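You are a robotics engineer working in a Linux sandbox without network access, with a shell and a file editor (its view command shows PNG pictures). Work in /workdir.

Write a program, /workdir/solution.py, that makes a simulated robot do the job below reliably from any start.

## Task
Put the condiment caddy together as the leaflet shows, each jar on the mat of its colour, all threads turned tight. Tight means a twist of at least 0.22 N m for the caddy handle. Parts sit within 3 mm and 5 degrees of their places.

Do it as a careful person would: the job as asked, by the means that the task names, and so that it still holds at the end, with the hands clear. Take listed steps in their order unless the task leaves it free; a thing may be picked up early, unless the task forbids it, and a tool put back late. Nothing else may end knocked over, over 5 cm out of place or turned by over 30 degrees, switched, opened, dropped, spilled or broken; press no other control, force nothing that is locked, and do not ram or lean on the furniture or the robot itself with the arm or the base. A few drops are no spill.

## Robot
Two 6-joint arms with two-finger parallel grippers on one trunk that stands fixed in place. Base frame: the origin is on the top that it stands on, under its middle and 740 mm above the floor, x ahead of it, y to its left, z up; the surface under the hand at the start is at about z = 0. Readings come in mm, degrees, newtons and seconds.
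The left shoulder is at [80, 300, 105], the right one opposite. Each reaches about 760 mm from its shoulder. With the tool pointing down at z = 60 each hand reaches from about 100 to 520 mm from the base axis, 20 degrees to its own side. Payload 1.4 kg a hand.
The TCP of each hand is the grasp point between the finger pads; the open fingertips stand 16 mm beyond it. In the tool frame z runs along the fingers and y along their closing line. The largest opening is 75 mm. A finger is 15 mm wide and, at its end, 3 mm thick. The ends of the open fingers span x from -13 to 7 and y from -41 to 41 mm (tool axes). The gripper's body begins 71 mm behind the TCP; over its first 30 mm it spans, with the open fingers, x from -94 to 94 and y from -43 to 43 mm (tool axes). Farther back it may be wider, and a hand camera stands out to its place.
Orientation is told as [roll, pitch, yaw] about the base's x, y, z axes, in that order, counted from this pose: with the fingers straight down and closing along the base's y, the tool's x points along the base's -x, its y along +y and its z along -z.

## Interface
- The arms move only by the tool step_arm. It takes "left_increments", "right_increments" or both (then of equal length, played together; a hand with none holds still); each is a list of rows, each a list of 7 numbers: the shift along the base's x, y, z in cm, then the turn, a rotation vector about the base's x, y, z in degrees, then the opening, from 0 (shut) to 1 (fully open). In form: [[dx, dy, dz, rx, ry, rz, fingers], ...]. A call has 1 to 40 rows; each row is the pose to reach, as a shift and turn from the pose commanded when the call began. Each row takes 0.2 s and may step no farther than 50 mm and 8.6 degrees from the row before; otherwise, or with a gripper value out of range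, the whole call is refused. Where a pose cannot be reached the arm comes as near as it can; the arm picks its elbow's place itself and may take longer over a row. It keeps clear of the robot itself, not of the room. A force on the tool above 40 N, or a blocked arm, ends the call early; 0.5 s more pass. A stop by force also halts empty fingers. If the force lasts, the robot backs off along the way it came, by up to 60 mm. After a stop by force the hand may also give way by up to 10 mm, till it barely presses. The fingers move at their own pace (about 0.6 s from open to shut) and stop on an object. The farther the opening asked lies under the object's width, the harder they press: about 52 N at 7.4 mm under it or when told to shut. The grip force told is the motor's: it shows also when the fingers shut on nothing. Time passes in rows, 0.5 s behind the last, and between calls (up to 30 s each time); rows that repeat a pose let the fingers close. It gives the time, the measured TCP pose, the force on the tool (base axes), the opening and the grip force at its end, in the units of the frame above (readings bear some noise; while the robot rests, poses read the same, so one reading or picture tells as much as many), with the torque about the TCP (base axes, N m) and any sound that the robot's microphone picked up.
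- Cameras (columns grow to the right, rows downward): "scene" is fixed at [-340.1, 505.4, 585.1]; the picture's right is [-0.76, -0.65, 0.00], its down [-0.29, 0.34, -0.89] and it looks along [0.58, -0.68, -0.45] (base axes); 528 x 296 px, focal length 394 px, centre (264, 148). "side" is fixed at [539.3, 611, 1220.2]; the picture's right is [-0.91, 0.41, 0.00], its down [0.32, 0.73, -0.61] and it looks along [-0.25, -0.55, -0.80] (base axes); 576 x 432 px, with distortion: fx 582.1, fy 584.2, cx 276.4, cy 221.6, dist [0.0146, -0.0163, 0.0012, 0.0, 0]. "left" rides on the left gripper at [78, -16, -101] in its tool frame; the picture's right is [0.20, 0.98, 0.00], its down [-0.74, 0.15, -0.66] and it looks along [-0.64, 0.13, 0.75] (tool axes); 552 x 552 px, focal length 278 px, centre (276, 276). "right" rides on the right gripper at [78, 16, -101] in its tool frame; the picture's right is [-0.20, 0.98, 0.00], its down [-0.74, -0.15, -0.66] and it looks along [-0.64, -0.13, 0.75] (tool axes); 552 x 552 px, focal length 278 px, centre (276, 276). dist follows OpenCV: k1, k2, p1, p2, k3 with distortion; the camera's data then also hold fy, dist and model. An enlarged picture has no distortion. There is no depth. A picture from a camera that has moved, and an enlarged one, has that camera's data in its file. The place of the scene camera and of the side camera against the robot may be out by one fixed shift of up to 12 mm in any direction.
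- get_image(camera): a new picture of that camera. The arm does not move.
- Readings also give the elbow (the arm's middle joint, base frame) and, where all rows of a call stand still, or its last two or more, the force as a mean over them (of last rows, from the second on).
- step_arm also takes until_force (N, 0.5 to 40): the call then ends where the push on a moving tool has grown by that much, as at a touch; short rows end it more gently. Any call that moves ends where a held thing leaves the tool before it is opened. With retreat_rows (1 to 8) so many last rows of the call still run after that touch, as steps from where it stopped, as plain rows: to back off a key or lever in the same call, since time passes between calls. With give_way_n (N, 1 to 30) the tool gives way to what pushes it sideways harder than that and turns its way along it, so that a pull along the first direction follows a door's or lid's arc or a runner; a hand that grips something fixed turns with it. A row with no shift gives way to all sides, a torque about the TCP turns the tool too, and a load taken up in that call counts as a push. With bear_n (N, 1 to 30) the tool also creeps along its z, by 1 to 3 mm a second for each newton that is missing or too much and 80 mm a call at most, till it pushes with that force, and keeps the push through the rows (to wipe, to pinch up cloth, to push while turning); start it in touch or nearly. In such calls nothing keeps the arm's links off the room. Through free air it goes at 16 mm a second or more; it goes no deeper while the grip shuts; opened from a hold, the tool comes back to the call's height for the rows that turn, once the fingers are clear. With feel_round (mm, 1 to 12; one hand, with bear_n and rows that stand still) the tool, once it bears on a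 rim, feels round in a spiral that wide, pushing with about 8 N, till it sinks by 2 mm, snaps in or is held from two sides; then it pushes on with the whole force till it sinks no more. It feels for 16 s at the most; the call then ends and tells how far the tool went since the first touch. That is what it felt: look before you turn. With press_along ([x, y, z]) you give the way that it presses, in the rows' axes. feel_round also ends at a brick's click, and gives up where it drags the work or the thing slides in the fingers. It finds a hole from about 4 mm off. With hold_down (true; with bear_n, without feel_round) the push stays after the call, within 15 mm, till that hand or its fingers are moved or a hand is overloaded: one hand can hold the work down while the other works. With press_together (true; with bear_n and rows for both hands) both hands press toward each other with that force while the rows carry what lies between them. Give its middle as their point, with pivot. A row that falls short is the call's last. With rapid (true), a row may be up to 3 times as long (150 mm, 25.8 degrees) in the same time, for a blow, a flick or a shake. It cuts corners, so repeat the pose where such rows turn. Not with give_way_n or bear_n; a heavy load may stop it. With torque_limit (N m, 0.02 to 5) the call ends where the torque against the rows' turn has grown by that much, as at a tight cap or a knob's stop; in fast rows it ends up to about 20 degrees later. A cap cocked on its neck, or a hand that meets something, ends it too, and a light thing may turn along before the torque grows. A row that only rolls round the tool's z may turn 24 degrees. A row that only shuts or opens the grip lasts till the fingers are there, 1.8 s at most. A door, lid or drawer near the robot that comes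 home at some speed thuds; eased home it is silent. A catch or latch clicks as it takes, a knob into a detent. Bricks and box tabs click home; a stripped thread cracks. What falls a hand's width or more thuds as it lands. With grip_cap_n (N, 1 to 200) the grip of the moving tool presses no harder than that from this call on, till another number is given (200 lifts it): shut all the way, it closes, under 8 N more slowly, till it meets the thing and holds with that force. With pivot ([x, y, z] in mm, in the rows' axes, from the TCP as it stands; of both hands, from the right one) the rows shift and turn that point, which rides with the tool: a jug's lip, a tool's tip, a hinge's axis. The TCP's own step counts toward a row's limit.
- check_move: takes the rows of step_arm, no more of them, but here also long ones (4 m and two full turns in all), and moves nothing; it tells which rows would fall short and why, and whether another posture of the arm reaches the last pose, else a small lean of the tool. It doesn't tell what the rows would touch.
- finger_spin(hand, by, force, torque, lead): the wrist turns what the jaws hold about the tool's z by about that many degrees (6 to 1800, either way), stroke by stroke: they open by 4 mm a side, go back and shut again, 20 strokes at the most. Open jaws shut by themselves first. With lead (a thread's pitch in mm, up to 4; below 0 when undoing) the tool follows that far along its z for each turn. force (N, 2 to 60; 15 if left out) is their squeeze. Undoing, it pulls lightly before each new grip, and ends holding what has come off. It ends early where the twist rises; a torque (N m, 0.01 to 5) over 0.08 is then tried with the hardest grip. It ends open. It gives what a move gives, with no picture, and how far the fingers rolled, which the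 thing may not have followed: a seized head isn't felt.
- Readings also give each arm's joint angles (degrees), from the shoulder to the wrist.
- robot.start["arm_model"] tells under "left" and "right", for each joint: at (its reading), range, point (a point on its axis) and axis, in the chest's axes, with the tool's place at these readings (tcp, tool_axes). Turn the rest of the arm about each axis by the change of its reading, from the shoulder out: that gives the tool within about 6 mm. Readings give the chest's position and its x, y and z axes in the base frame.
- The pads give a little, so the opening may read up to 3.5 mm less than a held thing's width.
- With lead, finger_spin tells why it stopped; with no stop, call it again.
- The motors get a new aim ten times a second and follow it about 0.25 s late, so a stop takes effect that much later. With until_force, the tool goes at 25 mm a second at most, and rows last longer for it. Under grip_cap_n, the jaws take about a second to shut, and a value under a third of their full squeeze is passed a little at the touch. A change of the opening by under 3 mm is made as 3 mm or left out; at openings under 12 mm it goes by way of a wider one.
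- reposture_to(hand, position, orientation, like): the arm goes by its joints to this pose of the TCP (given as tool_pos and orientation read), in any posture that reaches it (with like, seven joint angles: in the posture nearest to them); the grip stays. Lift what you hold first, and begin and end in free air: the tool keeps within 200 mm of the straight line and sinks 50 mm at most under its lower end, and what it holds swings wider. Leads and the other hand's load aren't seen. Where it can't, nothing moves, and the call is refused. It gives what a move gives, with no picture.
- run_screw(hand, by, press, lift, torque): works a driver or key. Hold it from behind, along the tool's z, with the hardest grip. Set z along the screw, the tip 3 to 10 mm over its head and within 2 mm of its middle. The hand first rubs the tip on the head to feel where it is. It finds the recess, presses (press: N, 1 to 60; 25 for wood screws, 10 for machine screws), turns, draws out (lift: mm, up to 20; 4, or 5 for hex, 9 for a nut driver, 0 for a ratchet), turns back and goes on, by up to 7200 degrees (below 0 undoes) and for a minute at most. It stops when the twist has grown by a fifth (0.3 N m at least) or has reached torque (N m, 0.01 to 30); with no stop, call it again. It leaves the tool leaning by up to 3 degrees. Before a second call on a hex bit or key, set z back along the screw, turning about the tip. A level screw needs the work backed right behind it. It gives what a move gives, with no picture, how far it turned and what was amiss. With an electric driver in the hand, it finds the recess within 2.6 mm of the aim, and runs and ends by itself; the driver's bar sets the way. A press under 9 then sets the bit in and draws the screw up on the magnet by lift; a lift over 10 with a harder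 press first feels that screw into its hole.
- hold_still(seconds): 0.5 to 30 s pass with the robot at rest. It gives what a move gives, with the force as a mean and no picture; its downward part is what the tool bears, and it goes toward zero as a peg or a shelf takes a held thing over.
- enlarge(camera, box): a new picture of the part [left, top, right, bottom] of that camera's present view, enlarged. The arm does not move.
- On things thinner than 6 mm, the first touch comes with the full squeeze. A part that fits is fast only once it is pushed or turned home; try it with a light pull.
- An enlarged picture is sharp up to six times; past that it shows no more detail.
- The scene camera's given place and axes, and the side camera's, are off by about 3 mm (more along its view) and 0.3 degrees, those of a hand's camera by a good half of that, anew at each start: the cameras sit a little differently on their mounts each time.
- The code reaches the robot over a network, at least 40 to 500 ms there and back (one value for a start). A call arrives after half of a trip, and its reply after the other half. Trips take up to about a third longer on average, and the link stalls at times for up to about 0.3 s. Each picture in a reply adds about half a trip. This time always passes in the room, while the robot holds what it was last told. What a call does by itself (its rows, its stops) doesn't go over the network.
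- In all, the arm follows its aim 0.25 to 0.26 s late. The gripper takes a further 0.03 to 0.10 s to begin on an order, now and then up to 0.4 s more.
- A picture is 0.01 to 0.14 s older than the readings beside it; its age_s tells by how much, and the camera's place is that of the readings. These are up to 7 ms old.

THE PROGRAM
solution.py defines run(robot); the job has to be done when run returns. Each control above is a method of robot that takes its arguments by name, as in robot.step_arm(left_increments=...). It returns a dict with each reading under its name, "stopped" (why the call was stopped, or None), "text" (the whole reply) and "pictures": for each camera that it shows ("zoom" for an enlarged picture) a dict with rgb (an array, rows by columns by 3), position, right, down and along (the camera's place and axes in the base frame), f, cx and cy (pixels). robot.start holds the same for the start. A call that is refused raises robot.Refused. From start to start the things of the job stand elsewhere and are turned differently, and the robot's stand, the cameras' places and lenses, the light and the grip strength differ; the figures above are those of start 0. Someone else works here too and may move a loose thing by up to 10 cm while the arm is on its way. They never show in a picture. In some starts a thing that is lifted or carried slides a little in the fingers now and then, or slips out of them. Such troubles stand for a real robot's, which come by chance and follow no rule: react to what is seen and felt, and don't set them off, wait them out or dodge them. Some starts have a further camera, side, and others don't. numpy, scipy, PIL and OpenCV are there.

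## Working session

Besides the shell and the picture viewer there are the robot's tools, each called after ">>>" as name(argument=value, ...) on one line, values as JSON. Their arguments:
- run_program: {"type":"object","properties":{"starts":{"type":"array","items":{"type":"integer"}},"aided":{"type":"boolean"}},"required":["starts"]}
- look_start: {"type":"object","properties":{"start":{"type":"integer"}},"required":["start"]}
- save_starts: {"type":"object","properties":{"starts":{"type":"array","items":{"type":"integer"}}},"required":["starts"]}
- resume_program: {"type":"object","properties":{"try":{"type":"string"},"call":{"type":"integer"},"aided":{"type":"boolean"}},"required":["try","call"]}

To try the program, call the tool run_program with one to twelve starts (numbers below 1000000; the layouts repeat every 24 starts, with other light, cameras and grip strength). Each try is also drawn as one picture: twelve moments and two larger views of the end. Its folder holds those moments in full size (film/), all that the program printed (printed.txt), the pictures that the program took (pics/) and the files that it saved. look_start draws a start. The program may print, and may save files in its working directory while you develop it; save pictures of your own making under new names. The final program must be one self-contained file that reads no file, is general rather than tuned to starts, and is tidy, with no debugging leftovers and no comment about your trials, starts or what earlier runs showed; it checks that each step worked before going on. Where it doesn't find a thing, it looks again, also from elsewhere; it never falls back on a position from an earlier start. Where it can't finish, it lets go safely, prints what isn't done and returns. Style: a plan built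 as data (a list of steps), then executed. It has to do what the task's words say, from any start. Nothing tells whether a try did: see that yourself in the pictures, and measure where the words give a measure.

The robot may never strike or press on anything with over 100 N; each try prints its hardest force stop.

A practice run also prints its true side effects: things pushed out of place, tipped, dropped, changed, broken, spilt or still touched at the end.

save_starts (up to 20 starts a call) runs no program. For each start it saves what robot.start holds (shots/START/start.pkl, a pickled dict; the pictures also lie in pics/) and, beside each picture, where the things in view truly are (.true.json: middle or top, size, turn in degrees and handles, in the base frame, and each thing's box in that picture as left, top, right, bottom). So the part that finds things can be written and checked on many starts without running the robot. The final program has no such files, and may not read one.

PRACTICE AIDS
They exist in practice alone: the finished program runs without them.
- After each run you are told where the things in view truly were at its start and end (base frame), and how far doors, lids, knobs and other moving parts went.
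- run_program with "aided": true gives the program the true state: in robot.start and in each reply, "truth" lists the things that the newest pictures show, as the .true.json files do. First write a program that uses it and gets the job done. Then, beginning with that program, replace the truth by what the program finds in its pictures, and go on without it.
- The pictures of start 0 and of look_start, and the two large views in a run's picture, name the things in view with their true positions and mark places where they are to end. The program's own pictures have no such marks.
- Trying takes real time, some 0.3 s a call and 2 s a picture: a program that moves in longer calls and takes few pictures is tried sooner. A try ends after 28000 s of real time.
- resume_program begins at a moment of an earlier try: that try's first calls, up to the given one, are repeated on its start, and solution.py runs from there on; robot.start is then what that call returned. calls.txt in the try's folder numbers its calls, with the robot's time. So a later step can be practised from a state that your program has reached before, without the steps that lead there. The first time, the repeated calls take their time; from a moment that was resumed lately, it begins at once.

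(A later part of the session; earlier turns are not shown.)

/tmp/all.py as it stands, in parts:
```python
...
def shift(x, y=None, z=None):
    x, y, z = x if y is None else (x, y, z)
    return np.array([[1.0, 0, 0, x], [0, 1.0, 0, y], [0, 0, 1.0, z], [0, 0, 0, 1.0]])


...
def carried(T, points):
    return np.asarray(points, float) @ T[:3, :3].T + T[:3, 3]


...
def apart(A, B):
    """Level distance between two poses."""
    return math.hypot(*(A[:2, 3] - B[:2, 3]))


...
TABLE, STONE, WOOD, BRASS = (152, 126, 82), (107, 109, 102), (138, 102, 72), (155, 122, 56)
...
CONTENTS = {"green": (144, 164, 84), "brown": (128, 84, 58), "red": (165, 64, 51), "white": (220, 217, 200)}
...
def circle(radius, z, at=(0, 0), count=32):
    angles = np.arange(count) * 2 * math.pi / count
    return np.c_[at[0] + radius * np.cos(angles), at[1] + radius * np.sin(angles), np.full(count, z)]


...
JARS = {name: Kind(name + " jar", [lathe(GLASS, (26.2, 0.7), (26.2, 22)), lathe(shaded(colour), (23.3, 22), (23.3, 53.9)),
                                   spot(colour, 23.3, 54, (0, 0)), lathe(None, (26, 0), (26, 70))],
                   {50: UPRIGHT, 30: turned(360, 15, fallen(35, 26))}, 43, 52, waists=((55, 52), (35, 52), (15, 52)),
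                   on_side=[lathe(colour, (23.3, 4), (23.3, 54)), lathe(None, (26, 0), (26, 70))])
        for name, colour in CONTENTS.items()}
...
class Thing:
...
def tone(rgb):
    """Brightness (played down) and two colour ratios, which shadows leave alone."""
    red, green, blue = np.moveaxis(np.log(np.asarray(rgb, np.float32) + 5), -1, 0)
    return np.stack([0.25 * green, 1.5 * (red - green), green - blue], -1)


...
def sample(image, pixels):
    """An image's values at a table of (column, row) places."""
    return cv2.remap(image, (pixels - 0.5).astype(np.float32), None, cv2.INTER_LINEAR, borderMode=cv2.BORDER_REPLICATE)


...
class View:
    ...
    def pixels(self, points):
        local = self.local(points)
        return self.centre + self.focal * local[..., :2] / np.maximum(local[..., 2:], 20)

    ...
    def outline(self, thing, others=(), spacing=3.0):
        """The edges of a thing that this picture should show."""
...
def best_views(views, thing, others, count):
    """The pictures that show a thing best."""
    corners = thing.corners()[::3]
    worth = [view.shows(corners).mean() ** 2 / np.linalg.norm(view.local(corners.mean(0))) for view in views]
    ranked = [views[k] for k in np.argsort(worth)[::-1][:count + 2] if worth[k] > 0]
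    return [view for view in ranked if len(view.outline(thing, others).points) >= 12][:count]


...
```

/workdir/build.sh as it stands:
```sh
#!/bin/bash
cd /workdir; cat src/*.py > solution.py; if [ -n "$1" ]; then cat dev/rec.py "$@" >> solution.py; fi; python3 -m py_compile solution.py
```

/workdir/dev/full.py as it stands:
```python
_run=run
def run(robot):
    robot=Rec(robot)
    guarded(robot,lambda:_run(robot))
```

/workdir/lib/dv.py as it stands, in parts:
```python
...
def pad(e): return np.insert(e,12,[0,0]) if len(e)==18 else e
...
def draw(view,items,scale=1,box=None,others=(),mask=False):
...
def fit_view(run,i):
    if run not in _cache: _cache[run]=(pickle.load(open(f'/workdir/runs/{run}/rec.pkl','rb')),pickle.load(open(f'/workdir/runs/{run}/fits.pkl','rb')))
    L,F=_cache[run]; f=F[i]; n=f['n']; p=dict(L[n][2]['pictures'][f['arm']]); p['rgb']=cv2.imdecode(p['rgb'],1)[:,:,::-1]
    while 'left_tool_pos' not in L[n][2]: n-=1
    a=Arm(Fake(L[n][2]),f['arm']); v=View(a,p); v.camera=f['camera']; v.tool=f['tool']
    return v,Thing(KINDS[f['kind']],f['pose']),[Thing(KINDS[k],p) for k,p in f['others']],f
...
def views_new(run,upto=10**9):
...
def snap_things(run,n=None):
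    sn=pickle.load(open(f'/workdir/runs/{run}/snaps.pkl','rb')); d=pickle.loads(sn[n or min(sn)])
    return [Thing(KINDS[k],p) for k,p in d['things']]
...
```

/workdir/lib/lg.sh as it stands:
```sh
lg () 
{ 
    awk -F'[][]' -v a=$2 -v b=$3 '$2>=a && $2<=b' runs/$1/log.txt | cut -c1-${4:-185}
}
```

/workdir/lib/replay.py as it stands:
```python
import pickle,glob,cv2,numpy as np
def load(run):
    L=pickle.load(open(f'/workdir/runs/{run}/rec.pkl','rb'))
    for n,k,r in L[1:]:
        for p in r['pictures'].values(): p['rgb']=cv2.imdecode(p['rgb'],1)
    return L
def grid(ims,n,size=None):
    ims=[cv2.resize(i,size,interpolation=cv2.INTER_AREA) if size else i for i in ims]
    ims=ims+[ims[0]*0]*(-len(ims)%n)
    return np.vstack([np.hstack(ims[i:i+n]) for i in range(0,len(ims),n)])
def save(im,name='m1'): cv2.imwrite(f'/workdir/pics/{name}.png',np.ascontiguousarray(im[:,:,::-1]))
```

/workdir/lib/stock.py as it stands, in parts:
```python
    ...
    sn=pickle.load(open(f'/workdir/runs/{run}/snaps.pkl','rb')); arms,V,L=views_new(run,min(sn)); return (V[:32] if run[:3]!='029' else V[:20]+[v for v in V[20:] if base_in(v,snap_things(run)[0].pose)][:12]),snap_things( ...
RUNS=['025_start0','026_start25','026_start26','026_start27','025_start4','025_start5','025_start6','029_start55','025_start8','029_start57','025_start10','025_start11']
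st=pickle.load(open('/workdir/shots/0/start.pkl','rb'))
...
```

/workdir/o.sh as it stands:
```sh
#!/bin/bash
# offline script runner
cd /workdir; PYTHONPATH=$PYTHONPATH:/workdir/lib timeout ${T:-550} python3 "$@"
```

View /workdir/start0/pics/000_scene.png

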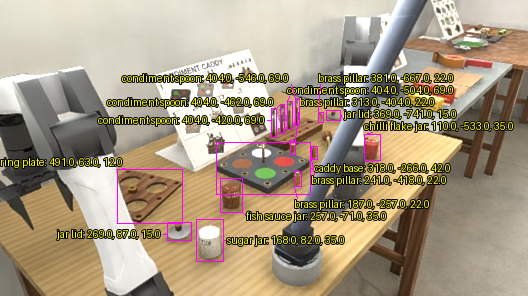

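```bash
cd /workdir && . lib/lg.sh; lg 029_start57 391 437 150 | grep "fit#\|TROUBLE"; cat > /tmp/a.py <<'E'
from dv import *
ims=[]
for i in (141,145,147):
    v,t,o,f=fit_view('029_start57',i)
    im=draw(v,[t],1,others=o); cv2.putText(im,f"{i} {t.kind.name} q{f['q']:.2f} {len(v.outline(t,o).points)}",(3,14),0,.5,(0,255,255)); ims.append(im)
save(grid(ims,3))
E
./o.sh /tmp/a.py
```

```text
[391]   fit#143 spoon held q0.82 moved [ 0.   0.2  0.7 -0.5 -0.   0.7] at [ 404.  -105.2   37.8] err [0.1 0.1 0. ] tilt 1 yaw 1 | STEADY [ 0.  -0.6  0
[393]   fit#144 spoon held q0.83 moved [ 0.  -0.3  0.8 -0.2 -0.  -0.9] at [147.3 299.3  79. ] err [-1.4 -3.2 -0.8] tilt 1 yaw 0 | STEADY [ 0.7  0.   0
[393]   fit#145 ring plate  q0.00 moved [ 0.  0.  0.  0. -0.  0.] at [232.8 218.4  49.6] err [-1.2 -2.6  0.9] tilt 0 yaw -0
[393] TROUBLE the ring plate is not where it should be
[397]   fit#146 spoon held q0.82 moved [ 0.   0.  -0.1  0.  -0.   0. ] at [401.9 -19.5  54.7] err [ 1.  -1.7 -2. ] tilt 1 yaw -0 | STEADY [-0. -0. -0.
[397]   fit#147 rack  q0.00 moved [ 0.  0.  0. -0. -0.  0.] at [ 379.7 -109.3   -0.9] 
[397] TROUBLE the rack is not where it should be
[401]   fit#148 spoon held q0.74 moved [-0.  -0.2 -0.5 -0.1  0.  -0.4] at [404.7 -19.1  49.2] err [ 0.6 -1.1 -1.6] tilt 0 yaw -0 | STEADY [ 0.3 -0.  -
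[401]   fit#149 rack  q0.82 moved [-1.  -1.6 -0.   0.   0.  -0.7] at [ 378.6 -111.    -0.9] 
[403]   fit#150 spoon held q0.76 moved [ 0.   0.5 -0.2  0.  -0.   1.2] at [402.4 -22.3  35.6] err [ 0.5 -2.2 -1.1] tilt 0 yaw 1 | STEADY [-0.7  0.  -0
[403]   fit#151 rack  q0.88 moved [ 1.8 -1.1  0.3  0.   0.   0.7] at [ 380.5 -112.1   -0.7] 
[436]   fit#152 rack  q0.00 moved [-0.  0.  0. -0. -0. -0.] at [ 380.1 -111.1    0.6] 
[436] TROUBLE the rack is not where it should be
```

View /workdir/pics/m1.png

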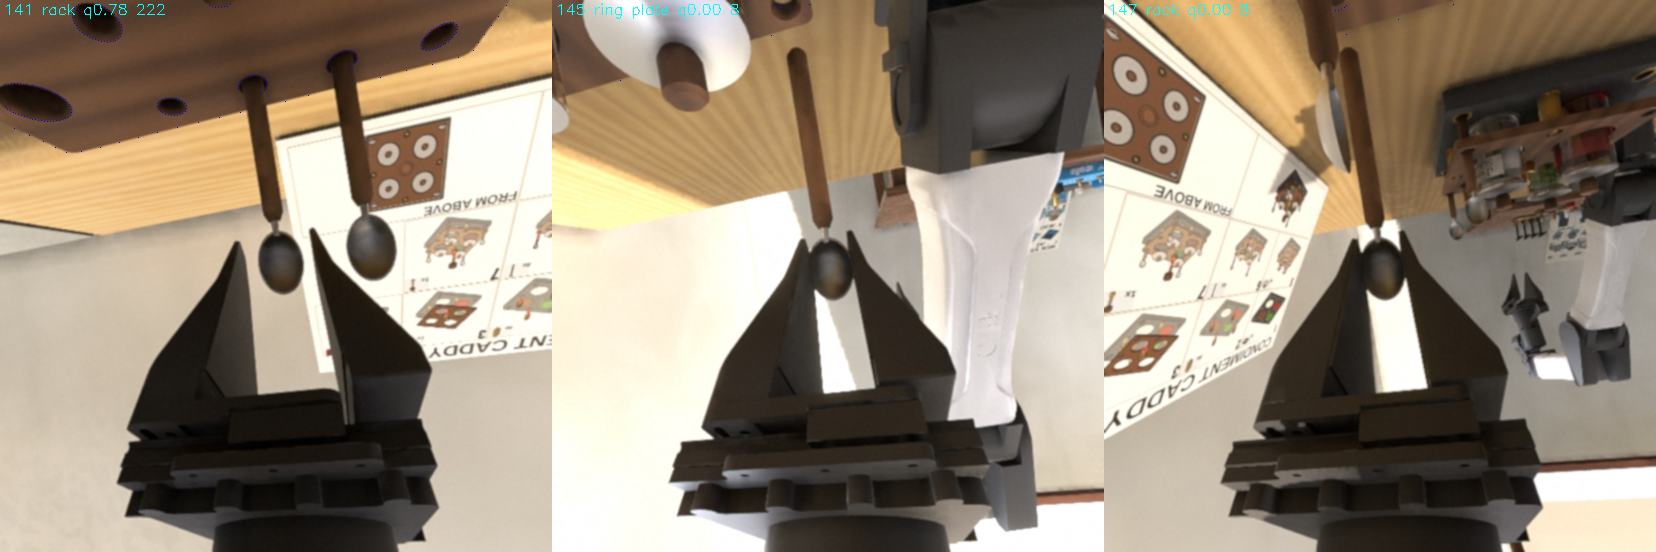

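```bash
cd /workdir && ./build.sh dev/full.py
```

```text
(no output)
```

>>> run_program(starts=[120,123,124,125,126,129,130,131], aided=true)

```text
start 120: the program ran to its end; ended at 1222 s after 566 calls; force stops 0; side effects: none; picture: runs/032_start120/film.png
truly, at the start (base frame, mm): caddy base middle [318.0, -266.0, 42.0], turned 1.0 degrees; ring plate middle [491.0, 63.0, 12.0], turned -71.0 degrees; brass pillar middle [187.0, -257.0, 22.0], turned -134.0 degrees; condiment spoon middle [404.0, -420.0, 69.0], turned -90.0 degrees; chilli flake jar middle [110.0, -533.0, 35.0], turned 102.0 degrees; jar lid middle [369.0, -741.0, 15.0], turned 48.0 degrees; brass pillar middle [241.0, -418.0, 22.0], turned 95.0 degrees; condiment spoon middle [404.0, -462.0, 69.0], turned -90.0 degrees; sugar jar middle [168.0, 82.0, 35.0], turned -160.0 degrees; jar lid middle [207.0, 249.0, 15.0], turned 147.0 degrees; brass pillar middle [313.0, -404.0, 22.0], turned -60.0 degrees; condiment spoon middle [404.0, -504.0, 69.0], turned -90.0 degrees; fish sauce jar middle [257.0, -71.0, 35.0], turned -120.0 degrees; brass pillar middle [381.0, -667.0, 22.0], turned 85.0 degrees; condiment spoon middle [404.0, -546.0, 69.0], turned -90.0 degrees; chilli vinegar jar middle [128.0, -450.0, 35.0], turned 122.0 degrees
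truly, at the end (base frame, mm): caddy base middle [318.0, -266.0, 42.0], turned 1.0 degrees; ring plate middle [318.0, -266.0, 59.0], turned -89.0 degrees; brass pillar middle [320.0, -348.0, 35.0], turned -133.0 degrees; condiment spoon middle [402.0, -347.0, 72.0], turned 0.0 degrees; chilli flake jar middle [275.0, -311.0, 57.0], turned 177.0 degrees; jar lid middle [362.0, -221.0, 100.0], turned 123.0 degrees; brass pillar middle [399.0, -265.0, 35.0], turned 126.0 degrees; condiment spoon middle [398.0, -184.0, 72.0], turned 2.0 degrees; sugar jar middle [362.0, -310.0, 57.0], turned 127.0 degrees; jar lid middle [276.0, -311.0, 100.0], turned 73.0 degrees; brass pillar middle [236.0, -269.0, 35.0], turned -59.0 degrees; condiment spoon middle [233.0, -186.0, 72.0], turned 2.0 degrees; fish sauce jar middle [361.0, -222.0, 57.0], turned -149.0 degrees; jar lid middle [274.0, -222.0, 100.0], turned -150.0 degrees; brass pillar middle [317.0, -184.0, 35.0], turned 176.0 degrees; condiment spoon middle [238.0, -351.0, 72.0], turned 1.0 degrees
ring plate: the grip on the ring plate failed; looking again
ring plate: the right arm has been held back; looking again
The caddy is put together.
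[566] END real 2048 calls 1120 cpu 460 sim 1222

start 123: the program ran to its end; ended at 1162 s after 526 calls; force stops 0; side effects: none; picture: runs/032_start123/film.png
truly, at the start (base frame, mm): caddy base middle [221.0, 4.0, 42.0], turned 79.0 degrees; ring plate middle [483.0, 298.0, 12.0], turned -124.0 degrees; brass pillar middle [366.0, -30.0, 22.0], turned -130.0 degrees; condiment spoon middle [404.0, -220.0, 69.0], turned -90.0 degrees; chilli flake jar middle [431.0, -85.0, 35.0], turned -60.0 degrees; jar lid middle [393.0, -494.0, 15.0], turned 39.0 degrees; brass pillar middle [462.0, -11.0, 22.0], turned -177.0 degrees; condiment spoon middle [404.0, -262.0, 69.0], turned -90.0 degrees; sugar jar middle [294.0, 313.0, 35.0], turned -125.0 degrees; jar lid middle [393.0, 80.0, 15.0], turned 106.0 degrees; brass pillar middle [448.0, -398.0, 22.0], turned 173.0 degrees; condiment spoon middle [404.0, -304.0, 69.0], turned -90.0 degrees; fish sauce jar middle [179.0, 227.0, 35.0], turned -143.0 degrees; jar lid middle [235.0, 405.0, 15.0], turned -52.0 degrees; brass pillar middle [306.0, -451.0, 22.0], turned 180.0 degrees; condiment spoon middle [404.0, -346.0, 69.0], turned -90.0 degrees
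truly, at the end (base frame, mm): caddy base middle [218.0, 1.0, 42.0], turned 82.0 degrees; ring plate middle [217.0, 1.0, 59.0], turned 172.0 degrees; brass pillar middle [230.0, 82.0, 35.0], turned -93.0 degrees; condiment spoon middle [149.0, 94.0, 72.0], turned 82.0 degrees; chilli flake jar middle [254.0, -49.0, 57.0], turned -38.0 degrees; jar lid middle [253.0, -48.0, 100.0], turned 120.0 degrees; brass pillar middle [206.0, -80.0, 35.0], turned 160.0 degrees; condiment spoon middle [311.0, 69.0, 72.0], turned 83.0 degrees; sugar jar middle [267.0, 39.0, 57.0], turned 167.0 degrees; jar lid middle [180.0, 51.0, 100.0], turned 68.0 degrees; brass pillar middle [299.0, -11.0, 35.0], turned -136.0 degrees; condiment spoon middle [287.0, -93.0, 72.0], turned 82.0 degrees; fish sauce jar middle [180.0, 51.0, 57.0], turned 149.0 degrees; jar lid middle [168.0, -37.0, 100.0], turned -151.0 degrees; brass pillar middle [136.0, 12.0, 35.0], turned -70.0 degrees; condiment spoon middle [124.0, -69.0, 72.0], turned 81.0 degrees
The caddy is put together.
[526] END real 1677 calls 1056 cpu 230 sim 1162

start 124: the program ran to its end; ended at 1236 s after 595 calls; force stops 0; side effects: none; picture: runs/032_start124/film.png
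truly, at the start (base frame, mm): caddy base middle [339.0, -117.0, 42.0], turned -84.0 degrees; ring plate middle [461.0, 188.0, 12.0], turned 18.0 degrees; brass pillar middle [488.0, -460.0, 22.0], turned -119.0 degrees; condiment spoon middle [407.0, -324.0, 69.0], turned -93.0 degrees; chilli flake jar middle [232.0, -304.0, 35.0], turned 38.0 degrees; jar lid middle [294.0, -577.0, 15.0], turned 65.0 degrees; brass pillar middle [364.0, -583.0, 22.0], turned 37.0 degrees; condiment spoon middle [405.0, -366.0, 69.0], turned -93.0 degrees; sugar jar middle [230.0, 78.0, 35.0], turned -177.0 degrees; jar lid middle [167.0, 179.0, 15.0], turned 143.0 degrees; brass pillar middle [464.0, -514.0, 22.0], turned 154.0 degrees; condiment spoon middle [402.0, -408.0, 69.0], turned -93.0 degrees; fish sauce jar middle [238.0, 402.0, 35.0], turned -160.0 degrees; jar lid middle [292.0, 265.0, 15.0], turned -5.0 degrees; brass pillar middle [186.0, -217.0, 22.0], turned 90.0 degrees; condiment spoon middle [400.0, -450.0, 69.0], turned -93.0 degrees
truly, at the end (base frame, mm): caddy base middle [339.0, -117.0, 42.0], turned -84.0 degrees; ring plate middle [339.0, -116.0, 59.0], turned 6.0 degrees; brass pillar middle [331.0, -36.0, 35.0], turned 6.0 degrees; condiment spoon middle [429.0, -189.0, 72.0], turned -83.0 degrees; chilli flake jar middle [291.0, -78.0, 57.0], turned 104.0 degrees; jar lid middle [387.0, -155.0, 100.0], turned 131.0 degrees; brass pillar middle [348.0, -198.0, 35.0], turned 103.0 degrees; condiment spoon middle [411.0, -27.0, 72.0], turned -84.0 degrees; sugar jar middle [301.0, -165.0, 57.0], turned 159.0 degrees; jar lid middle [301.0, -165.0, 100.0], turned 104.0 degrees; brass pillar middle [258.0, -125.0, 35.0], turned -95.0 degrees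; condiment spoon middle [249.0, -44.0, 72.0], turned -83.0 degrees; fish sauce jar middle [387.0, -156.0, 57.0], turned 7.0 degrees; jar lid middle [292.0, -79.0, 100.0], turned -44.0 degrees; brass pillar middle [420.0, -109.0, 35.0], turned 141.0 degrees; condiment spoon middle [266.0, -207.0, 72.0], turned -83.0 degrees
brown jar: the brown jar is not where it should be; looking again
The caddy is put together.
[595] END real 1914 calls 1130 cpu 320 sim 1236

start 125: the program ran to its end; ended at 1616 s after 678 calls; force stops 0; side effects: none; picture: runs/032_start125/film.png
truly, at the start (base frame, mm): caddy base middle [301.0, -276.0, 42.0], turned -87.0 degrees; ring plate middle [449.0, 111.0, 12.0], turned 82.0 degrees; brass pillar middle [469.0, -688.0, 22.0], turned -81.0 degrees; condiment spoon middle [406.0, -437.0, 69.0], turned -71.0 degrees; chilli flake jar middle [203.0, -761.0, 35.0], turned -120.0 degrees; jar lid middle [369.0, -740.0, 15.0], turned -53.0 degrees; brass pillar middle [337.0, -476.0, 22.0], turned -153.0 degrees; condiment spoon middle [420.0, -477.0, 69.0], turned -71.0 degrees; sugar jar middle [355.0, -100.0, 35.0], turned -34.0 degrees; jar lid middle [134.0, 218.0, 15.0], turned -81.0 degrees; brass pillar middle [306.0, -550.0, 22.0], turned -126.0 degrees; condiment spoon middle [434.0, -516.0, 69.0], turned -71.0 degrees; fish sauce jar middle [114.0, 38.0, 35.0], turned -103.0 degrees; jar lid middle [228.0, 7.0, 15.0], turned 15.0 degrees; brass pillar middle [178.0, -620.0, 22.0], turned -116.0 degrees; condiment spoon middle [448.0, -556.0, 69.0], turned -71.0 degrees
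truly, at the end (base frame, mm): caddy base middle [301.0, -276.0, 42.0], turned -87.0 degrees; ring plate middle [302.0, -277.0, 59.0], turned 3.0 degrees; brass pillar middle [384.0, -272.0, 35.0], turned -33.0 degrees; condiment spoon middle [388.0, -353.0, 72.0], turned -87.0 degrees; chilli flake jar middle [255.0, -235.0, 57.0], turned -27.0 degrees; jar lid middle [256.0, -235.0, 100.0], turned 25.0 degrees; brass pillar middle [298.0, -194.0, 35.0], turned -150.0 degrees; condiment spoon middle [380.0, -191.0, 72.0], turned -87.0 degrees; sugar jar middle [260.0, -323.0, 57.0], turned -76.0 degrees; jar lid middle [260.0, -324.0, 100.0], turned 148.0 degrees; brass pillar middle [219.0, -280.0, 35.0], turned 94.0 degrees; condiment spoon middle [224.0, -363.0, 72.0], turned -87.0 degrees; fish sauce jar middle [347.0, -318.0, 57.0], turned 155.0 degrees; jar lid middle [343.0, -230.0, 100.0], turned -26.0 degrees; brass pillar middle [306.0, -358.0, 35.0], turned -83.0 degrees; condiment spoon middle [216.0, -199.0, 72.0], turned -86.0 degrees
[86] NOTE stopped in row 7 (right hand): the held thing left the tool; the commanded pose is now the measured one ['heard: thud', 'stopped in row 7 (right hand): the held thing left the tool; the commanded pose is now the measured one']
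pillar 1: the right arm was stopped: stopped in row 7 (right hand): the held thing left the tool; the commanded pose is now the measured one; looking again
pillar 3: the pillar is not where it should be; looking again
[223] NOTE stopped in row 5 (right hand): the held thing left the tool; the commanded pose is now the measured one ['stopped in row 5 (right hand): the held thing left the tool; the commanded pose is now the measured one']
green jar: the right arm was stopped: stopped in row 5 (right hand): the held thing left the tool; the commanded pose is now the measured one; looking again
brown jar: the brown jar is not where it should be; looking again
[564] NOTE stopped in row 6 (left hand): the held thing left the tool; the commanded pose is now the measured one ['stopped in row 6 (left hand): the held thing left the tool; the commanded pose is now the measured one']
handle: the left arm was stopped: stopped in row 6 (left hand): the held thing left the tool; the commanded pose is now the measured one; looking again
The caddy is put together.
[678] END real 2547 calls 1353 cpu 668 sim 1616

start 126: the program ran to its end; ended at 2608 s after 1104 calls; force stops 0; side effects: none; picture: runs/032_start126/film.png
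truly, at the start (base frame, mm): caddy base middle [330.0, 273.0, 42.0], turned -82.0 degrees; ring plate middle [528.0, 576.0, 12.0], turned 145.0 degrees; brass pillar middle [265.0, 33.0, 22.0], turned -2.0 degrees; condiment spoon middle [440.0, 67.0, 69.0], turned -90.0 degrees; chilli flake jar middle [74.0, 96.0, 35.0], turned -99.0 degrees; jar lid middle [237.0, -296.0, 15.0], turned 144.0 degrees; brass pillar middle [338.0, -239.0, 22.0], turned -29.0 degrees; condiment spoon middle [440.0, 25.0, 69.0], turned -90.0 degrees; sugar jar middle [344.0, 537.0, 35.0], turned 155.0 degrees; jar lid middle [281.0, 440.0, 15.0], turned -9.0 degrees; brass pillar middle [170.0, -182.0, 22.0], turned -56.0 degrees; condiment spoon middle [440.0, -17.0, 69.0], turned -90.0 degrees; fish sauce jar middle [224.0, 670.0, 35.0], turned -25.0 degrees; jar lid middle [139.0, 455.0, 15.0], turned -59.0 degrees; brass pillar middle [440.0, -162.0, 22.0], turned 114.0 degrees; condiment spoon middle [440.0, -59.0, 69.0], turned -90.0 degrees
truly, at the end (base frame, mm): caddy base middle [330.0, 273.0, 42.0], turned -82.0 degrees; ring plate middle [330.0, 272.0, 60.0], turned 98.0 degrees; brass pillar middle [341.0, 192.0, 35.0], turned 21.0 degrees; condiment spoon middle [440.0, 67.0, 69.0], turned -90.0 degrees; chilli flake jar middle [378.0, 234.0, 57.0], turned -62.0 degrees; jar lid middle [237.0, -296.0, 15.0], turned 144.0 degrees; brass pillar middle [249.0, 262.0, 35.0], turned 68.0 degrees; condiment spoon middle [440.0, 25.0, 69.0], turned -90.0 degrees; sugar jar middle [344.0, 537.0, 35.0], turned 155.0 degrees; jar lid middle [281.0, 440.0, 15.0], turned -9.0 degrees; brass pillar middle [411.0, 284.0, 35.0], turned 11.0 degrees; condiment spoon middle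 [440.0, -17.0, 69.0], turned -90.0 degrees; fish sauce jar middle [224.0, 670.0, 35.0], turned -25.0 degrees; jar lid middle [139.0, 455.0, 15.0], turned -59.0 degrees; condiment spoon middle [440.0, -59.0, 69.0], turned -90.0 degrees; chilli vinegar jar middle [367.0, 322.0, 57.0], turned 17.0 degrees
red jar: no red jar is seen; looking again
red jar: the grip on the red jar failed; looking again
red jar: the grip on the red jar failed; looking again
red jar: the grip on the red jar failed; looking again
red jar: the grip on the red jar failed; looking again
red jar: the grip on the red jar failed; looking again
red jar: the grip on the red jar failed; looking again
red jar: the grip on the red jar failed; looking again
red jar: the grip on the red jar failed; looking again
red jar: the grip on the red jar failed; looking again
Giving up: red jar has been tried too often.  Not done: red jar, white jar, lid on the green jar, lid on the brown jar, lid on the red jar, lid on the white jar, spoon 1, spoon 2, spoon 3, spoon 4, handle
[1104] END real 2925 calls 1800 cpu 668 sim 2608

start 129: the program ran to its end; ended at 1081 s after 488 calls; force stops 0; side effects: none; picture: runs/032_start129/film.png
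truly, at the start (base frame, mm): caddy base middle [234.0, 221.0, 42.0], turned 1.0 degrees; ring plate middle [522.0, 470.0, 12.0], turned 177.0 degrees; brass pillar middle [313.0, -45.0, 22.0], turned -169.0 degrees; condiment spoon middle [404.0, -20.0, 69.0], turned -90.0 degrees; chilli flake jar middle [315.0, 45.0, 35.0], turned 87.0 degrees; jar lid middle [107.0, -163.0, 15.0], turned 177.0 degrees; brass pillar middle [246.0, 62.0, 22.0], turned 166.0 degrees; condiment spoon middle [404.0, -62.0, 69.0], turned -90.0 degrees; sugar jar middle [464.0, 164.0, 35.0], turned 99.0 degrees; jar lid middle [270.0, 531.0, 15.0], turned 176.0 degrees; brass pillar middle [206.0, -201.0, 22.0], turned -23.0 degrees; condiment spoon middle [404.0, -104.0, 69.0], turned -90.0 degrees; fish sauce jar middle [321.0, 419.0, 35.0], turned 70.0 degrees; jar lid middle [84.0, 565.0, 15.0], turned -16.0 degrees; brass pillar middle [467.0, -26.0, 22.0], turned 71.0 degrees; condiment spoon middle [404.0, -146.0, 69.0], turned -90.0 degrees
truly, at the end (base frame, mm): caddy base middle [234.0, 221.0, 42.0], turned 1.0 degrees; ring plate middle [234.0, 221.0, 59.0], turned 91.0 degrees; brass pillar middle [152.0, 220.0, 35.0], turned -169.0 degrees; condiment spoon middle [315.0, 304.0, 72.0], turned 0.0 degrees; chilli flake jar middle [190.0, 177.0, 57.0], turned 133.0 degrees; jar lid middle [191.0, 178.0, 100.0], turned -106.0 degrees; brass pillar middle [232.0, 303.0, 35.0], turned -163.0 degrees; condiment spoon middle [153.0, 139.0, 72.0], turned 0.0 degrees; sugar jar middle [278.0, 179.0, 57.0], turned 160.0 degrees; jar lid middle [190.0, 265.0, 100.0], turned 117.0 degrees; brass pillar middle [315.0, 223.0, 35.0], turned 38.0 degrees; condiment spoon middle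 [151.0, 302.0, 72.0], turned -1.0 degrees; fish sauce jar middle [276.0, 266.0, 57.0], turned 25.0 degrees; jar lid middle [277.0, 266.0, 100.0], turned -120.0 degrees; brass pillar middle [236.0, 140.0, 35.0], turned 133.0 degrees; condiment spoon middle [316.0, 141.0, 72.0], turned 1.0 degrees
The caddy is put together.
[488] END real 1552 calls 940 cpu 234 sim 1081

start 130: the program ran to its end; ended at 1108 s after 517 calls; force stops 0; side effects: none; picture: runs/032_start130/film.png
truly, at the start (base frame, mm): caddy base middle [342.0, -190.0, 42.0], turned -86.0 degrees; ring plate middle [443.0, 170.0, 12.0], turned -163.0 degrees; brass pillar middle [253.0, -659.0, 22.0], turned -76.0 degrees; condiment spoon middle [404.0, -420.0, 69.0], turned -90.0 degrees; chilli flake jar middle [238.0, -561.0, 35.0], turned -47.0 degrees; jar lid middle [499.0, -673.0, 15.0], turned -61.0 degrees; brass pillar middle [447.0, -461.0, 22.0], turned 115.0 degrees; condiment spoon middle [404.0, -462.0, 69.0], turned -90.0 degrees; sugar jar middle [150.0, 45.0, 35.0], turned 97.0 degrees; jar lid middle [144.0, 210.0, 15.0], turned -122.0 degrees; brass pillar middle [322.0, -532.0, 22.0], turned -126.0 degrees; condiment spoon middle [404.0, -504.0, 69.0], turned -90.0 degrees; fish sauce jar middle [76.0, -115.0, 35.0], turned 177.0 degrees; jar lid middle [160.0, -40.0, 15.0], turned 112.0 degrees; brass pillar middle [342.0, -641.0, 22.0], turned -27.0 degrees; condiment spoon middle [404.0, -546.0, 69.0], turned -90.0 degrees
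truly, at the end (base frame, mm): caddy base middle [342.0, -190.0, 42.0], turned -86.0 degrees; ring plate middle [341.0, -190.0, 59.0], turned -176.0 degrees; brass pillar middle [348.0, -271.0, 35.0], turned -12.0 degrees; condiment spoon middle [418.0, -103.0, 72.0], turned -85.0 degrees; chilli flake jar middle [294.0, -150.0, 57.0], turned 13.0 degrees; jar lid middle [300.0, -237.0, 100.0], turned 33.0 degrees; brass pillar middle [423.0, -184.0, 35.0], turned 134.0 degrees; condiment spoon middle [255.0, -114.0, 72.0], turned -88.0 degrees; sugar jar middle [300.0, -237.0, 57.0], turned 41.0 degrees; jar lid middle [295.0, -150.0, 100.0], turned -149.0 degrees; brass pillar middle [337.0, -108.0, 35.0], turned -93.0 degrees; condiment spoon middle [266.0, -277.0, 72.0], turned -86.0 degrees; fish sauce jar middle [388.0, -231.0, 57.0], turned 151.0 degrees; jar lid middle [388.0, -231.0, 100.0], turned 56.0 degrees; brass pillar middle [261.0, -196.0, 35.0], turned 97.0 degrees; condiment spoon middle [430.0, -265.0, 72.0], turned -87.0 degrees
red jar: the red jar is not where it should be; looking again
The caddy is put together.
[517] END real 1589 calls 945 cpu 260 sim 1108

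start 131: the program ran to its end; ended at 1360 s after 657 calls; force stops 0; side effects: none; picture: runs/032_start131/film.png
truly, at the start (base frame, mm): caddy base middle [249.0, -273.0, 42.0], turned 84.0 degrees; ring plate middle [414.0, 120.0, 12.0], turned -92.0 degrees; brass pillar middle [164.0, -414.0, 22.0], turned 76.0 degrees; condiment spoon middle [379.0, -453.0, 69.0], turned -84.0 degrees; chilli flake jar middle [467.0, -508.0, 35.0], turned -94.0 degrees; jar lid middle [460.0, -414.0, 15.0], turned -90.0 degrees; brass pillar middle [407.0, -353.0, 22.0], turned 134.0 degrees; condiment spoon middle [384.0, -494.0, 69.0], turned -84.0 degrees; sugar jar middle [436.0, -143.0, 35.0], turned -128.0 degrees; jar lid middle [146.0, 84.0, 15.0], turned 47.0 degrees; brass pillar middle [285.0, -644.0, 22.0], turned -159.0 degrees; condiment spoon middle [388.0, -536.0, 69.0], turned -84.0 degrees; fish sauce jar middle [177.0, 194.0, 35.0], turned -12.0 degrees; jar lid middle [236.0, -60.0, 15.0], turned 150.0 degrees; brass pillar middle [449.0, -644.0, 22.0], turned 5.0 degrees; condiment spoon middle [392.0, -578.0, 69.0], turned -84.0 degrees
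truly, at the end (base frame, mm): caddy base middle [249.0, -273.0, 42.0], turned 84.0 degrees; ring plate middle [248.0, -272.0, 59.0], turned -96.0 degrees; brass pillar middle [257.0, -191.0, 35.0], turned 175.0 degrees; condiment spoon middle [160.0, -347.0, 72.0], turned -163.0 degrees; chilli flake jar middle [287.0, -321.0, 57.0], turned -40.0 degrees; jar lid middle [295.0, -233.0, 100.0], turned 9.0 degrees; brass pillar middle [167.0, -265.0, 35.0], turned 143.0 degrees; condiment spoon middle [322.0, -363.0, 72.0], turned 85.0 degrees; sugar jar middle [296.0, -234.0, 57.0], turned -135.0 degrees; jar lid middle [201.0, -311.0, 100.0], turned -35.0 degrees; brass pillar middle [330.0, -282.0, 35.0], turned -90.0 degrees; condiment spoon middle [339.0, -200.0, 72.0], turned 85.0 degrees; fish sauce jar middle [208.0, -224.0, 57.0], turned -78.0 degrees; jar lid middle [209.0, -224.0, 100.0], turned 114.0 degrees; brass pillar middle [241.0, -354.0, 35.0], turned -16.0 degrees; condiment spoon middle [176.0, -183.0, 72.0], turned 85.0 degrees
handle: the handle is not where it should be; looking again
[537] NOTE stopped in row 4 (right hand): the held thing left the tool; the commanded pose is now the measured one ['stopped in row 4 (right hand): the held thing left the tool; the commanded pose is now the measured one']
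handle: the right arm was stopped: stopped in row 4 (right hand): the held thing left the tool; the commanded pose is now the measured one; looking again
The caddy is put together.
[657] END real 2042 calls 1193 cpu 438 sim 1360
```

```bash
cd /workdir; grep "red jar\|CARRY\|TROUBLE\|stock" runs/032_start126/log.txt | cut -c1-190 | head -48
```

```text
[70] cand red jar 32 v 7 g 2s
[76] stock 32 views; missing ['red jar'] gone []
[117] cand red jar 20 v 7 g 2s 0.29[ 135 -690   35] l0 0.26[  76 -692   35] l0
[123] cand red jar 23 v 1 g 1s
[129] cand red jar 23 v 1 g 1s
[129] stock 20 views; missing ['red jar'] gone []
[129] CARRY pillar 1  l 2.9 [266.  33.] [338.   7.   0.   0.] [301.  -1.   0.   0.] 
[147] CARRY pillar 2  l 4.3 [ 170. -183.] [492.   2.  20.   0.] [349.  -5.  20.  -0.] 
[170] CARRY pillar 3  r 0.2 [ 337. -239.] [284.   3.   0.  -0.] [384.   9.   0.   0.] spot [300.   0.]
[188] CARRY pillar 3  l 2.9 [300.   0.] [384.  -9.  -0.   0.] [192.   3.   1.  -0.] 
[206] CARRY pillar 4  r 3.3 [ 439. -162.] [403.  70.  10.   0.] [457.   2.  10.   0.] spot [300.  90.]
[226] CARRY pillar 4  l 2.9 [300.  90.] [319.  -4.  -0.  -0.] [265.  -5.  -0.  -0.] 
[245] CARRY ring plate  l 3.9 [529. 575.] [539.   3.  30.   0.] [267. -10.  30.   0.] 
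[264] CARRY green jar  l 2.4 [167. 208.] [141.  40.  -0.   0.] [309.   4.   0.   0.] 
[286] CARRY brown jar  l 3.2 [73. 96.] [204.  41.   0.   0.] [325.   4.   0.  -0.] 
[306] SNAP red jar t=656
[306] TROUBLE no red jar is seen
[314] cand red jar 4 v 63 g 8s 0.26[278 310  57] l0
[320] cand red jar 7 v 2 g 2s
[320] stock 4 views; missing ['red jar'] gone []
[361] cand red jar 20 v 63 g 22s 0.44[379 234  88] l0 0.37[ 209 -692   26] l90 0.28[  89 -694   26] l90 0.27[ 133 -690   35] l0
[368] cand red jar 23 v 1 g 1s 0.46[378 234  86] l0
[368] stock 20 views; missing [] gone []
[368]    + red jar [378.4 233.7  86.1] 0 0 err [ 0.4 -0.3 29.1] tilt 0
[368] CARRY red jar  l 4.0 [378. 234.] [325.  -3.   0.  -0.] [221.   5.   0.   0.] 
[370]   fit#74 red jar  q0.45 moved [ 0.5  1.2  0.1  0.   0.  -0. ] at [378.9 234.9  51.2] err [ 0.9  0.9 29.2] tilt 0
[373]   fit#75 red jar  q0.29 moved [ 0.6 -0.2 -0.   0.  -0.   0. ] at [379.5 234.6  51.2] err [ 1.5  0.7 29.2] tilt 0
[373] TROUBLE the red jar is not where it should be
[375] TROUBLE the grip on the red jar failed
[392] cand red jar 8 v 64 g 17s 0.32[378 233  86] l0
[398] cand red jar 11 v 1 g 1s 0.33[378 233  86] l0
[398] stock 8 views; missing ['red jar'] gone []
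[439] cand red jar 20 v 64 g 21s 0.42[378 233  89] l0 0.33[ 209 -692   26] l89 0.27[  86 -699   26] l89
[446] cand red jar 23 v 2 g 2s 0.42[378 233  87] l0
[446] stock 20 views; missing [] gone []
[446]    + red jar [378.  233.   87.5] 0 0 err [-0.  -1.  30.5] tilt 0
[446] CARRY red jar  l 4.9 [378. 233.] [325.  27.   0.   0.] [221. -25.  -0.   0.] 
[448]   fit#76 red jar  q0.46 moved [-0.7  1.3 -0.1  0.  -0.  -0. ] at [377.3 234.3  52.3] err [-0.7  0.3 30.3] tilt 0
[451]   fit#77 red jar  q0.43 moved [ 0.4 -0.5 -0.2  0.  -0.   0. ] at [377.7 233.8  52.1] err [-0.3 -0.2 30.1] tilt 0
[453] TROUBLE the grip on the red jar failed
[470] cand red jar 8 v 64 g 14s 0.38[378 233  87] l0
[476] cand red jar 11 v 2 g 2s 0.39[378 233  87] l0
[476] stock 8 views; missing ['red jar'] gone []
[517] cand red jar 20 v 64 g 16s 0.40[379 234  87] l0 0.31[ 213 -692   26] l89
[524] cand red jar 23 v 2 g 2s 0.38[378 233  86] l0
[531] cand red jar 23 v 1 g 1s 0.28[ 213 -691   28] l89
[531] stock 20 views; missing ['red jar'] gone []
[531] CARRY red jar  l 5.7 [378. 233.] [325. -33.  -0.   0.] [221.  35.  -0.  -0.] 
```

```bash
cd /workdir && grep -n "CARRY ring\|TROUBLE" runs/032_start120/log.txt | cut -c1-170; . lib/lg.sh; awk '/CARRY ring plate/{f=1} f' runs/032_start120/log.txt | grep -v "cand \|   + \|shown" | head -14 | cut -c1-180
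```

```text
142:[153] CARRY ring plate  r 4.5 [492.  64.] [561.   1.  30.   0.] [256.  16.  30.  -0.] 
149:[158] TROUBLE the ring plate is not where it should be
152:[160] TROUBLE the grip on the ring plate failed
177:[186] CARRY ring plate  r 7.2 [485. 119.] [592.  -3.  40.   0.] [259. -75.  40.  -0.] 
191:[197] TROUBLE the right arm has been held back
227:[231] CARRY ring plate  r 2.2 [425.  -0.] [471.  36.  10.   0.] [259.  -7.  10.  -0.] 
[153] CARRY ring plate  r 4.5 [492.  64.] [561.   1.  30.   0.] [256.  16.  30.  -0.] 
[154]     r 14 rows  at [486.7  63.8  84.4] miss [-2.2  2.7 -1.1  0.  -0.1  0.4] F [2.3 2.  1. ] T [-2.  3. -6.] w36.1 
[155]   fit#36 ring plate  q0.89 moved [ 0.8 -0.6 -0.2 -0.  -0.3  0. ] at [492.6  63.3   1. ] err [1.6 0.2 0.4] tilt 0 yaw -0
[156] TRUTHMOVE ring plate [485. 119.  12.] 0
[156]     r 4 rows  at [490.7  59.7  53.7] miss [ 1.1 -0.9 -1.6  0.2 -0.   0.1] F [5.3 5.  1.2] T [-1.  8.  1.] w36.1 
[157]     r 8 rows {'until_force': 12.0} at [489.4  59.3  28. ] miss [-0.2 -1.2  0.6 -0.2 -0.1  0. ] F [ 1.7  0.8 -0.1] T [0. 6. 2.] w36.1 
[158]   fit#37 ring plate  q0.09 moved [ 0.2  0.6 -0.5 -0.   0.  -0.1] at [492.8  63.8   0.6] err ?
[158] TROUBLE the ring plate is not where it should be
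[159]     r 2 rows  at [489.5  59.   29.2] miss [ 0.1 -0.3  1.2  0.   0.1  0. ] F [-2.6 -1.7 -0.6] T [ 4. -3.  0.] w0.0 
[160]     r 2 rows  at [489.7  59.4  28.4] miss [ 0.2  0.4 -0.8  0.1 -0.2 -0.1] F [-2.  -1.4 -0.6] T [-1.  0. -2.] w35.9 
[160] TROUBLE the grip on the ring plate failed
[161]     r 5 rows  at [489.5  60.   68.4] miss [-0.1  0.6  0.1  0.1 -0.2  0.1] F [-6.8 -6.1 -3.3] T [ 4. -3.  5.] w35.9 
[162]     r 30 rows  at [  96.4 -703.   243.4] miss [ 0.5 -0.6 -0.1  0.2  0.3 -0.3] F [-0.1  4.5 -5.1] T [-8.  0.  3.] w35.9 
[163]     l 22 rows  at [403.3  40.1 216.4] miss [-6.3 -5.8 -0.   0.3  0.9  0. ] F [ 5.5 -3.   3.4] T [ 1.  7. -1.] w0.0 
```

```bash
cd /workdir && grep "cand .* jar\|   + .* jar" runs/032_start126/log.txt | head -12 | cut -c1-200; cat > /tmp/a.py <<'E'
from dv import *
arms,V,L=views_new('032_start126',76)
th=snap_things('032_start126')
ims=[]
for c in ((74,96),(224,670)):
    j=Thing(JARS['red'],shift(*c,0)); others=[t for t in th if apart(t.pose,j.pose)>30]
    vs=best_views(V,j,others,5)
    for v in vs:
        px=v.pixels(carried(j.pose,[0,0,35])).astype(int); h=50
        im=cv2.resize(np.pad(v.rgb,((60,60),(60,60),(0,0)))[px[1]-h+60:px[1]+h+60,px[0]-h+60:px[0]+h+60],(300,300),interpolation=cv2.INTER_CUBIC); ims.append(im)
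        points = carried(j.pose, np.concatenate([circle(16, z, count=12) for z in (40,52)]))
        seen=sample(v.tone, v.pixels(points)[None])[0]
        votes = np.linalg.norm(seen[:, None] - tone([*CONTENTS.values(), TABLE]), axis=2).argmin(1)
        print(c,v.n,(np.median(seen,0)*100),np.bincount(votes,minlength=5))
    ims+=[np.zeros_like(ims[0])]*(5-len(vs))
print(tone([*CONTENTS.values(), TABLE])*100)
save(grid(ims,5))
E
./o.sh /tmp/a.py
```

```text
[70] cand green jar 32 v 7 g 2s 0.55[167 210  36] l0
[70] cand brown jar 32 v 7 g 2s 0.68[75 96 35] l0 0.46[225 671  35] l0
[70] cand red jar 32 v 7 g 2s
[70] cand white jar 32 v 7 g 4s 0.59[345 537  37] l0
[76]    + green jar [167.1 209.6  36. ] 0 0 
[76]    + brown jar [74.5 95.7 34.8] 0 0 err ?
[76]    + white jar [345.1 537.3  37.4] 0 0 err [1.1 0.3 2.4] tilt 0
[117] cand red jar 20 v 7 g 2s 0.29[ 135 -690   35] l0 0.26[  76 -692   35] l0
[123] cand red jar 23 v 1 g 1s
[129] cand red jar 23 v 1 g 1s
[314] cand red jar 4 v 63 g 8s 0.26[278 310  57] l0
[320] cand red jar 7 v 2 g 2s
(74, 96) 27 [107.7 137.1  19. ] [ 0  0 24  0  0]
(74, 96) 6 [106.7 136.6  20. ] [ 0  3 21  0  0]
(74, 96) 70 [106.6 125.4  23.7] [ 0  2 22  0  0]
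(74, 96) 8 [105.7 123.7  21.8] [ 0  5 19  0  0]
(74, 96) 29 [106.5 124.3  20.4] [ 0  3 21  0  0]
(224, 670) 18 [109.   66.6  26.6] [ 0 24  0  0  0]
(224, 670) 14 [114.   52.1  25.2] [ 0 24  0  0  0]
(224, 670) 72 [102.1  53.1  33.5] [ 0 22  0  0  2]
(224, 670) 62 [113.1  48.2  33. ] [ 0 16  0  0  8]
(224, 670) 51 [112.   46.   31.5] [ 0 14  0  0 10]
[[128.2 -18.9  64.1]
 [112.2  60.3  34.6]
 [105.9 135.3  20.9]
 [135.1   2.    8. ]
 [121.9  27.2  40.9]]
```

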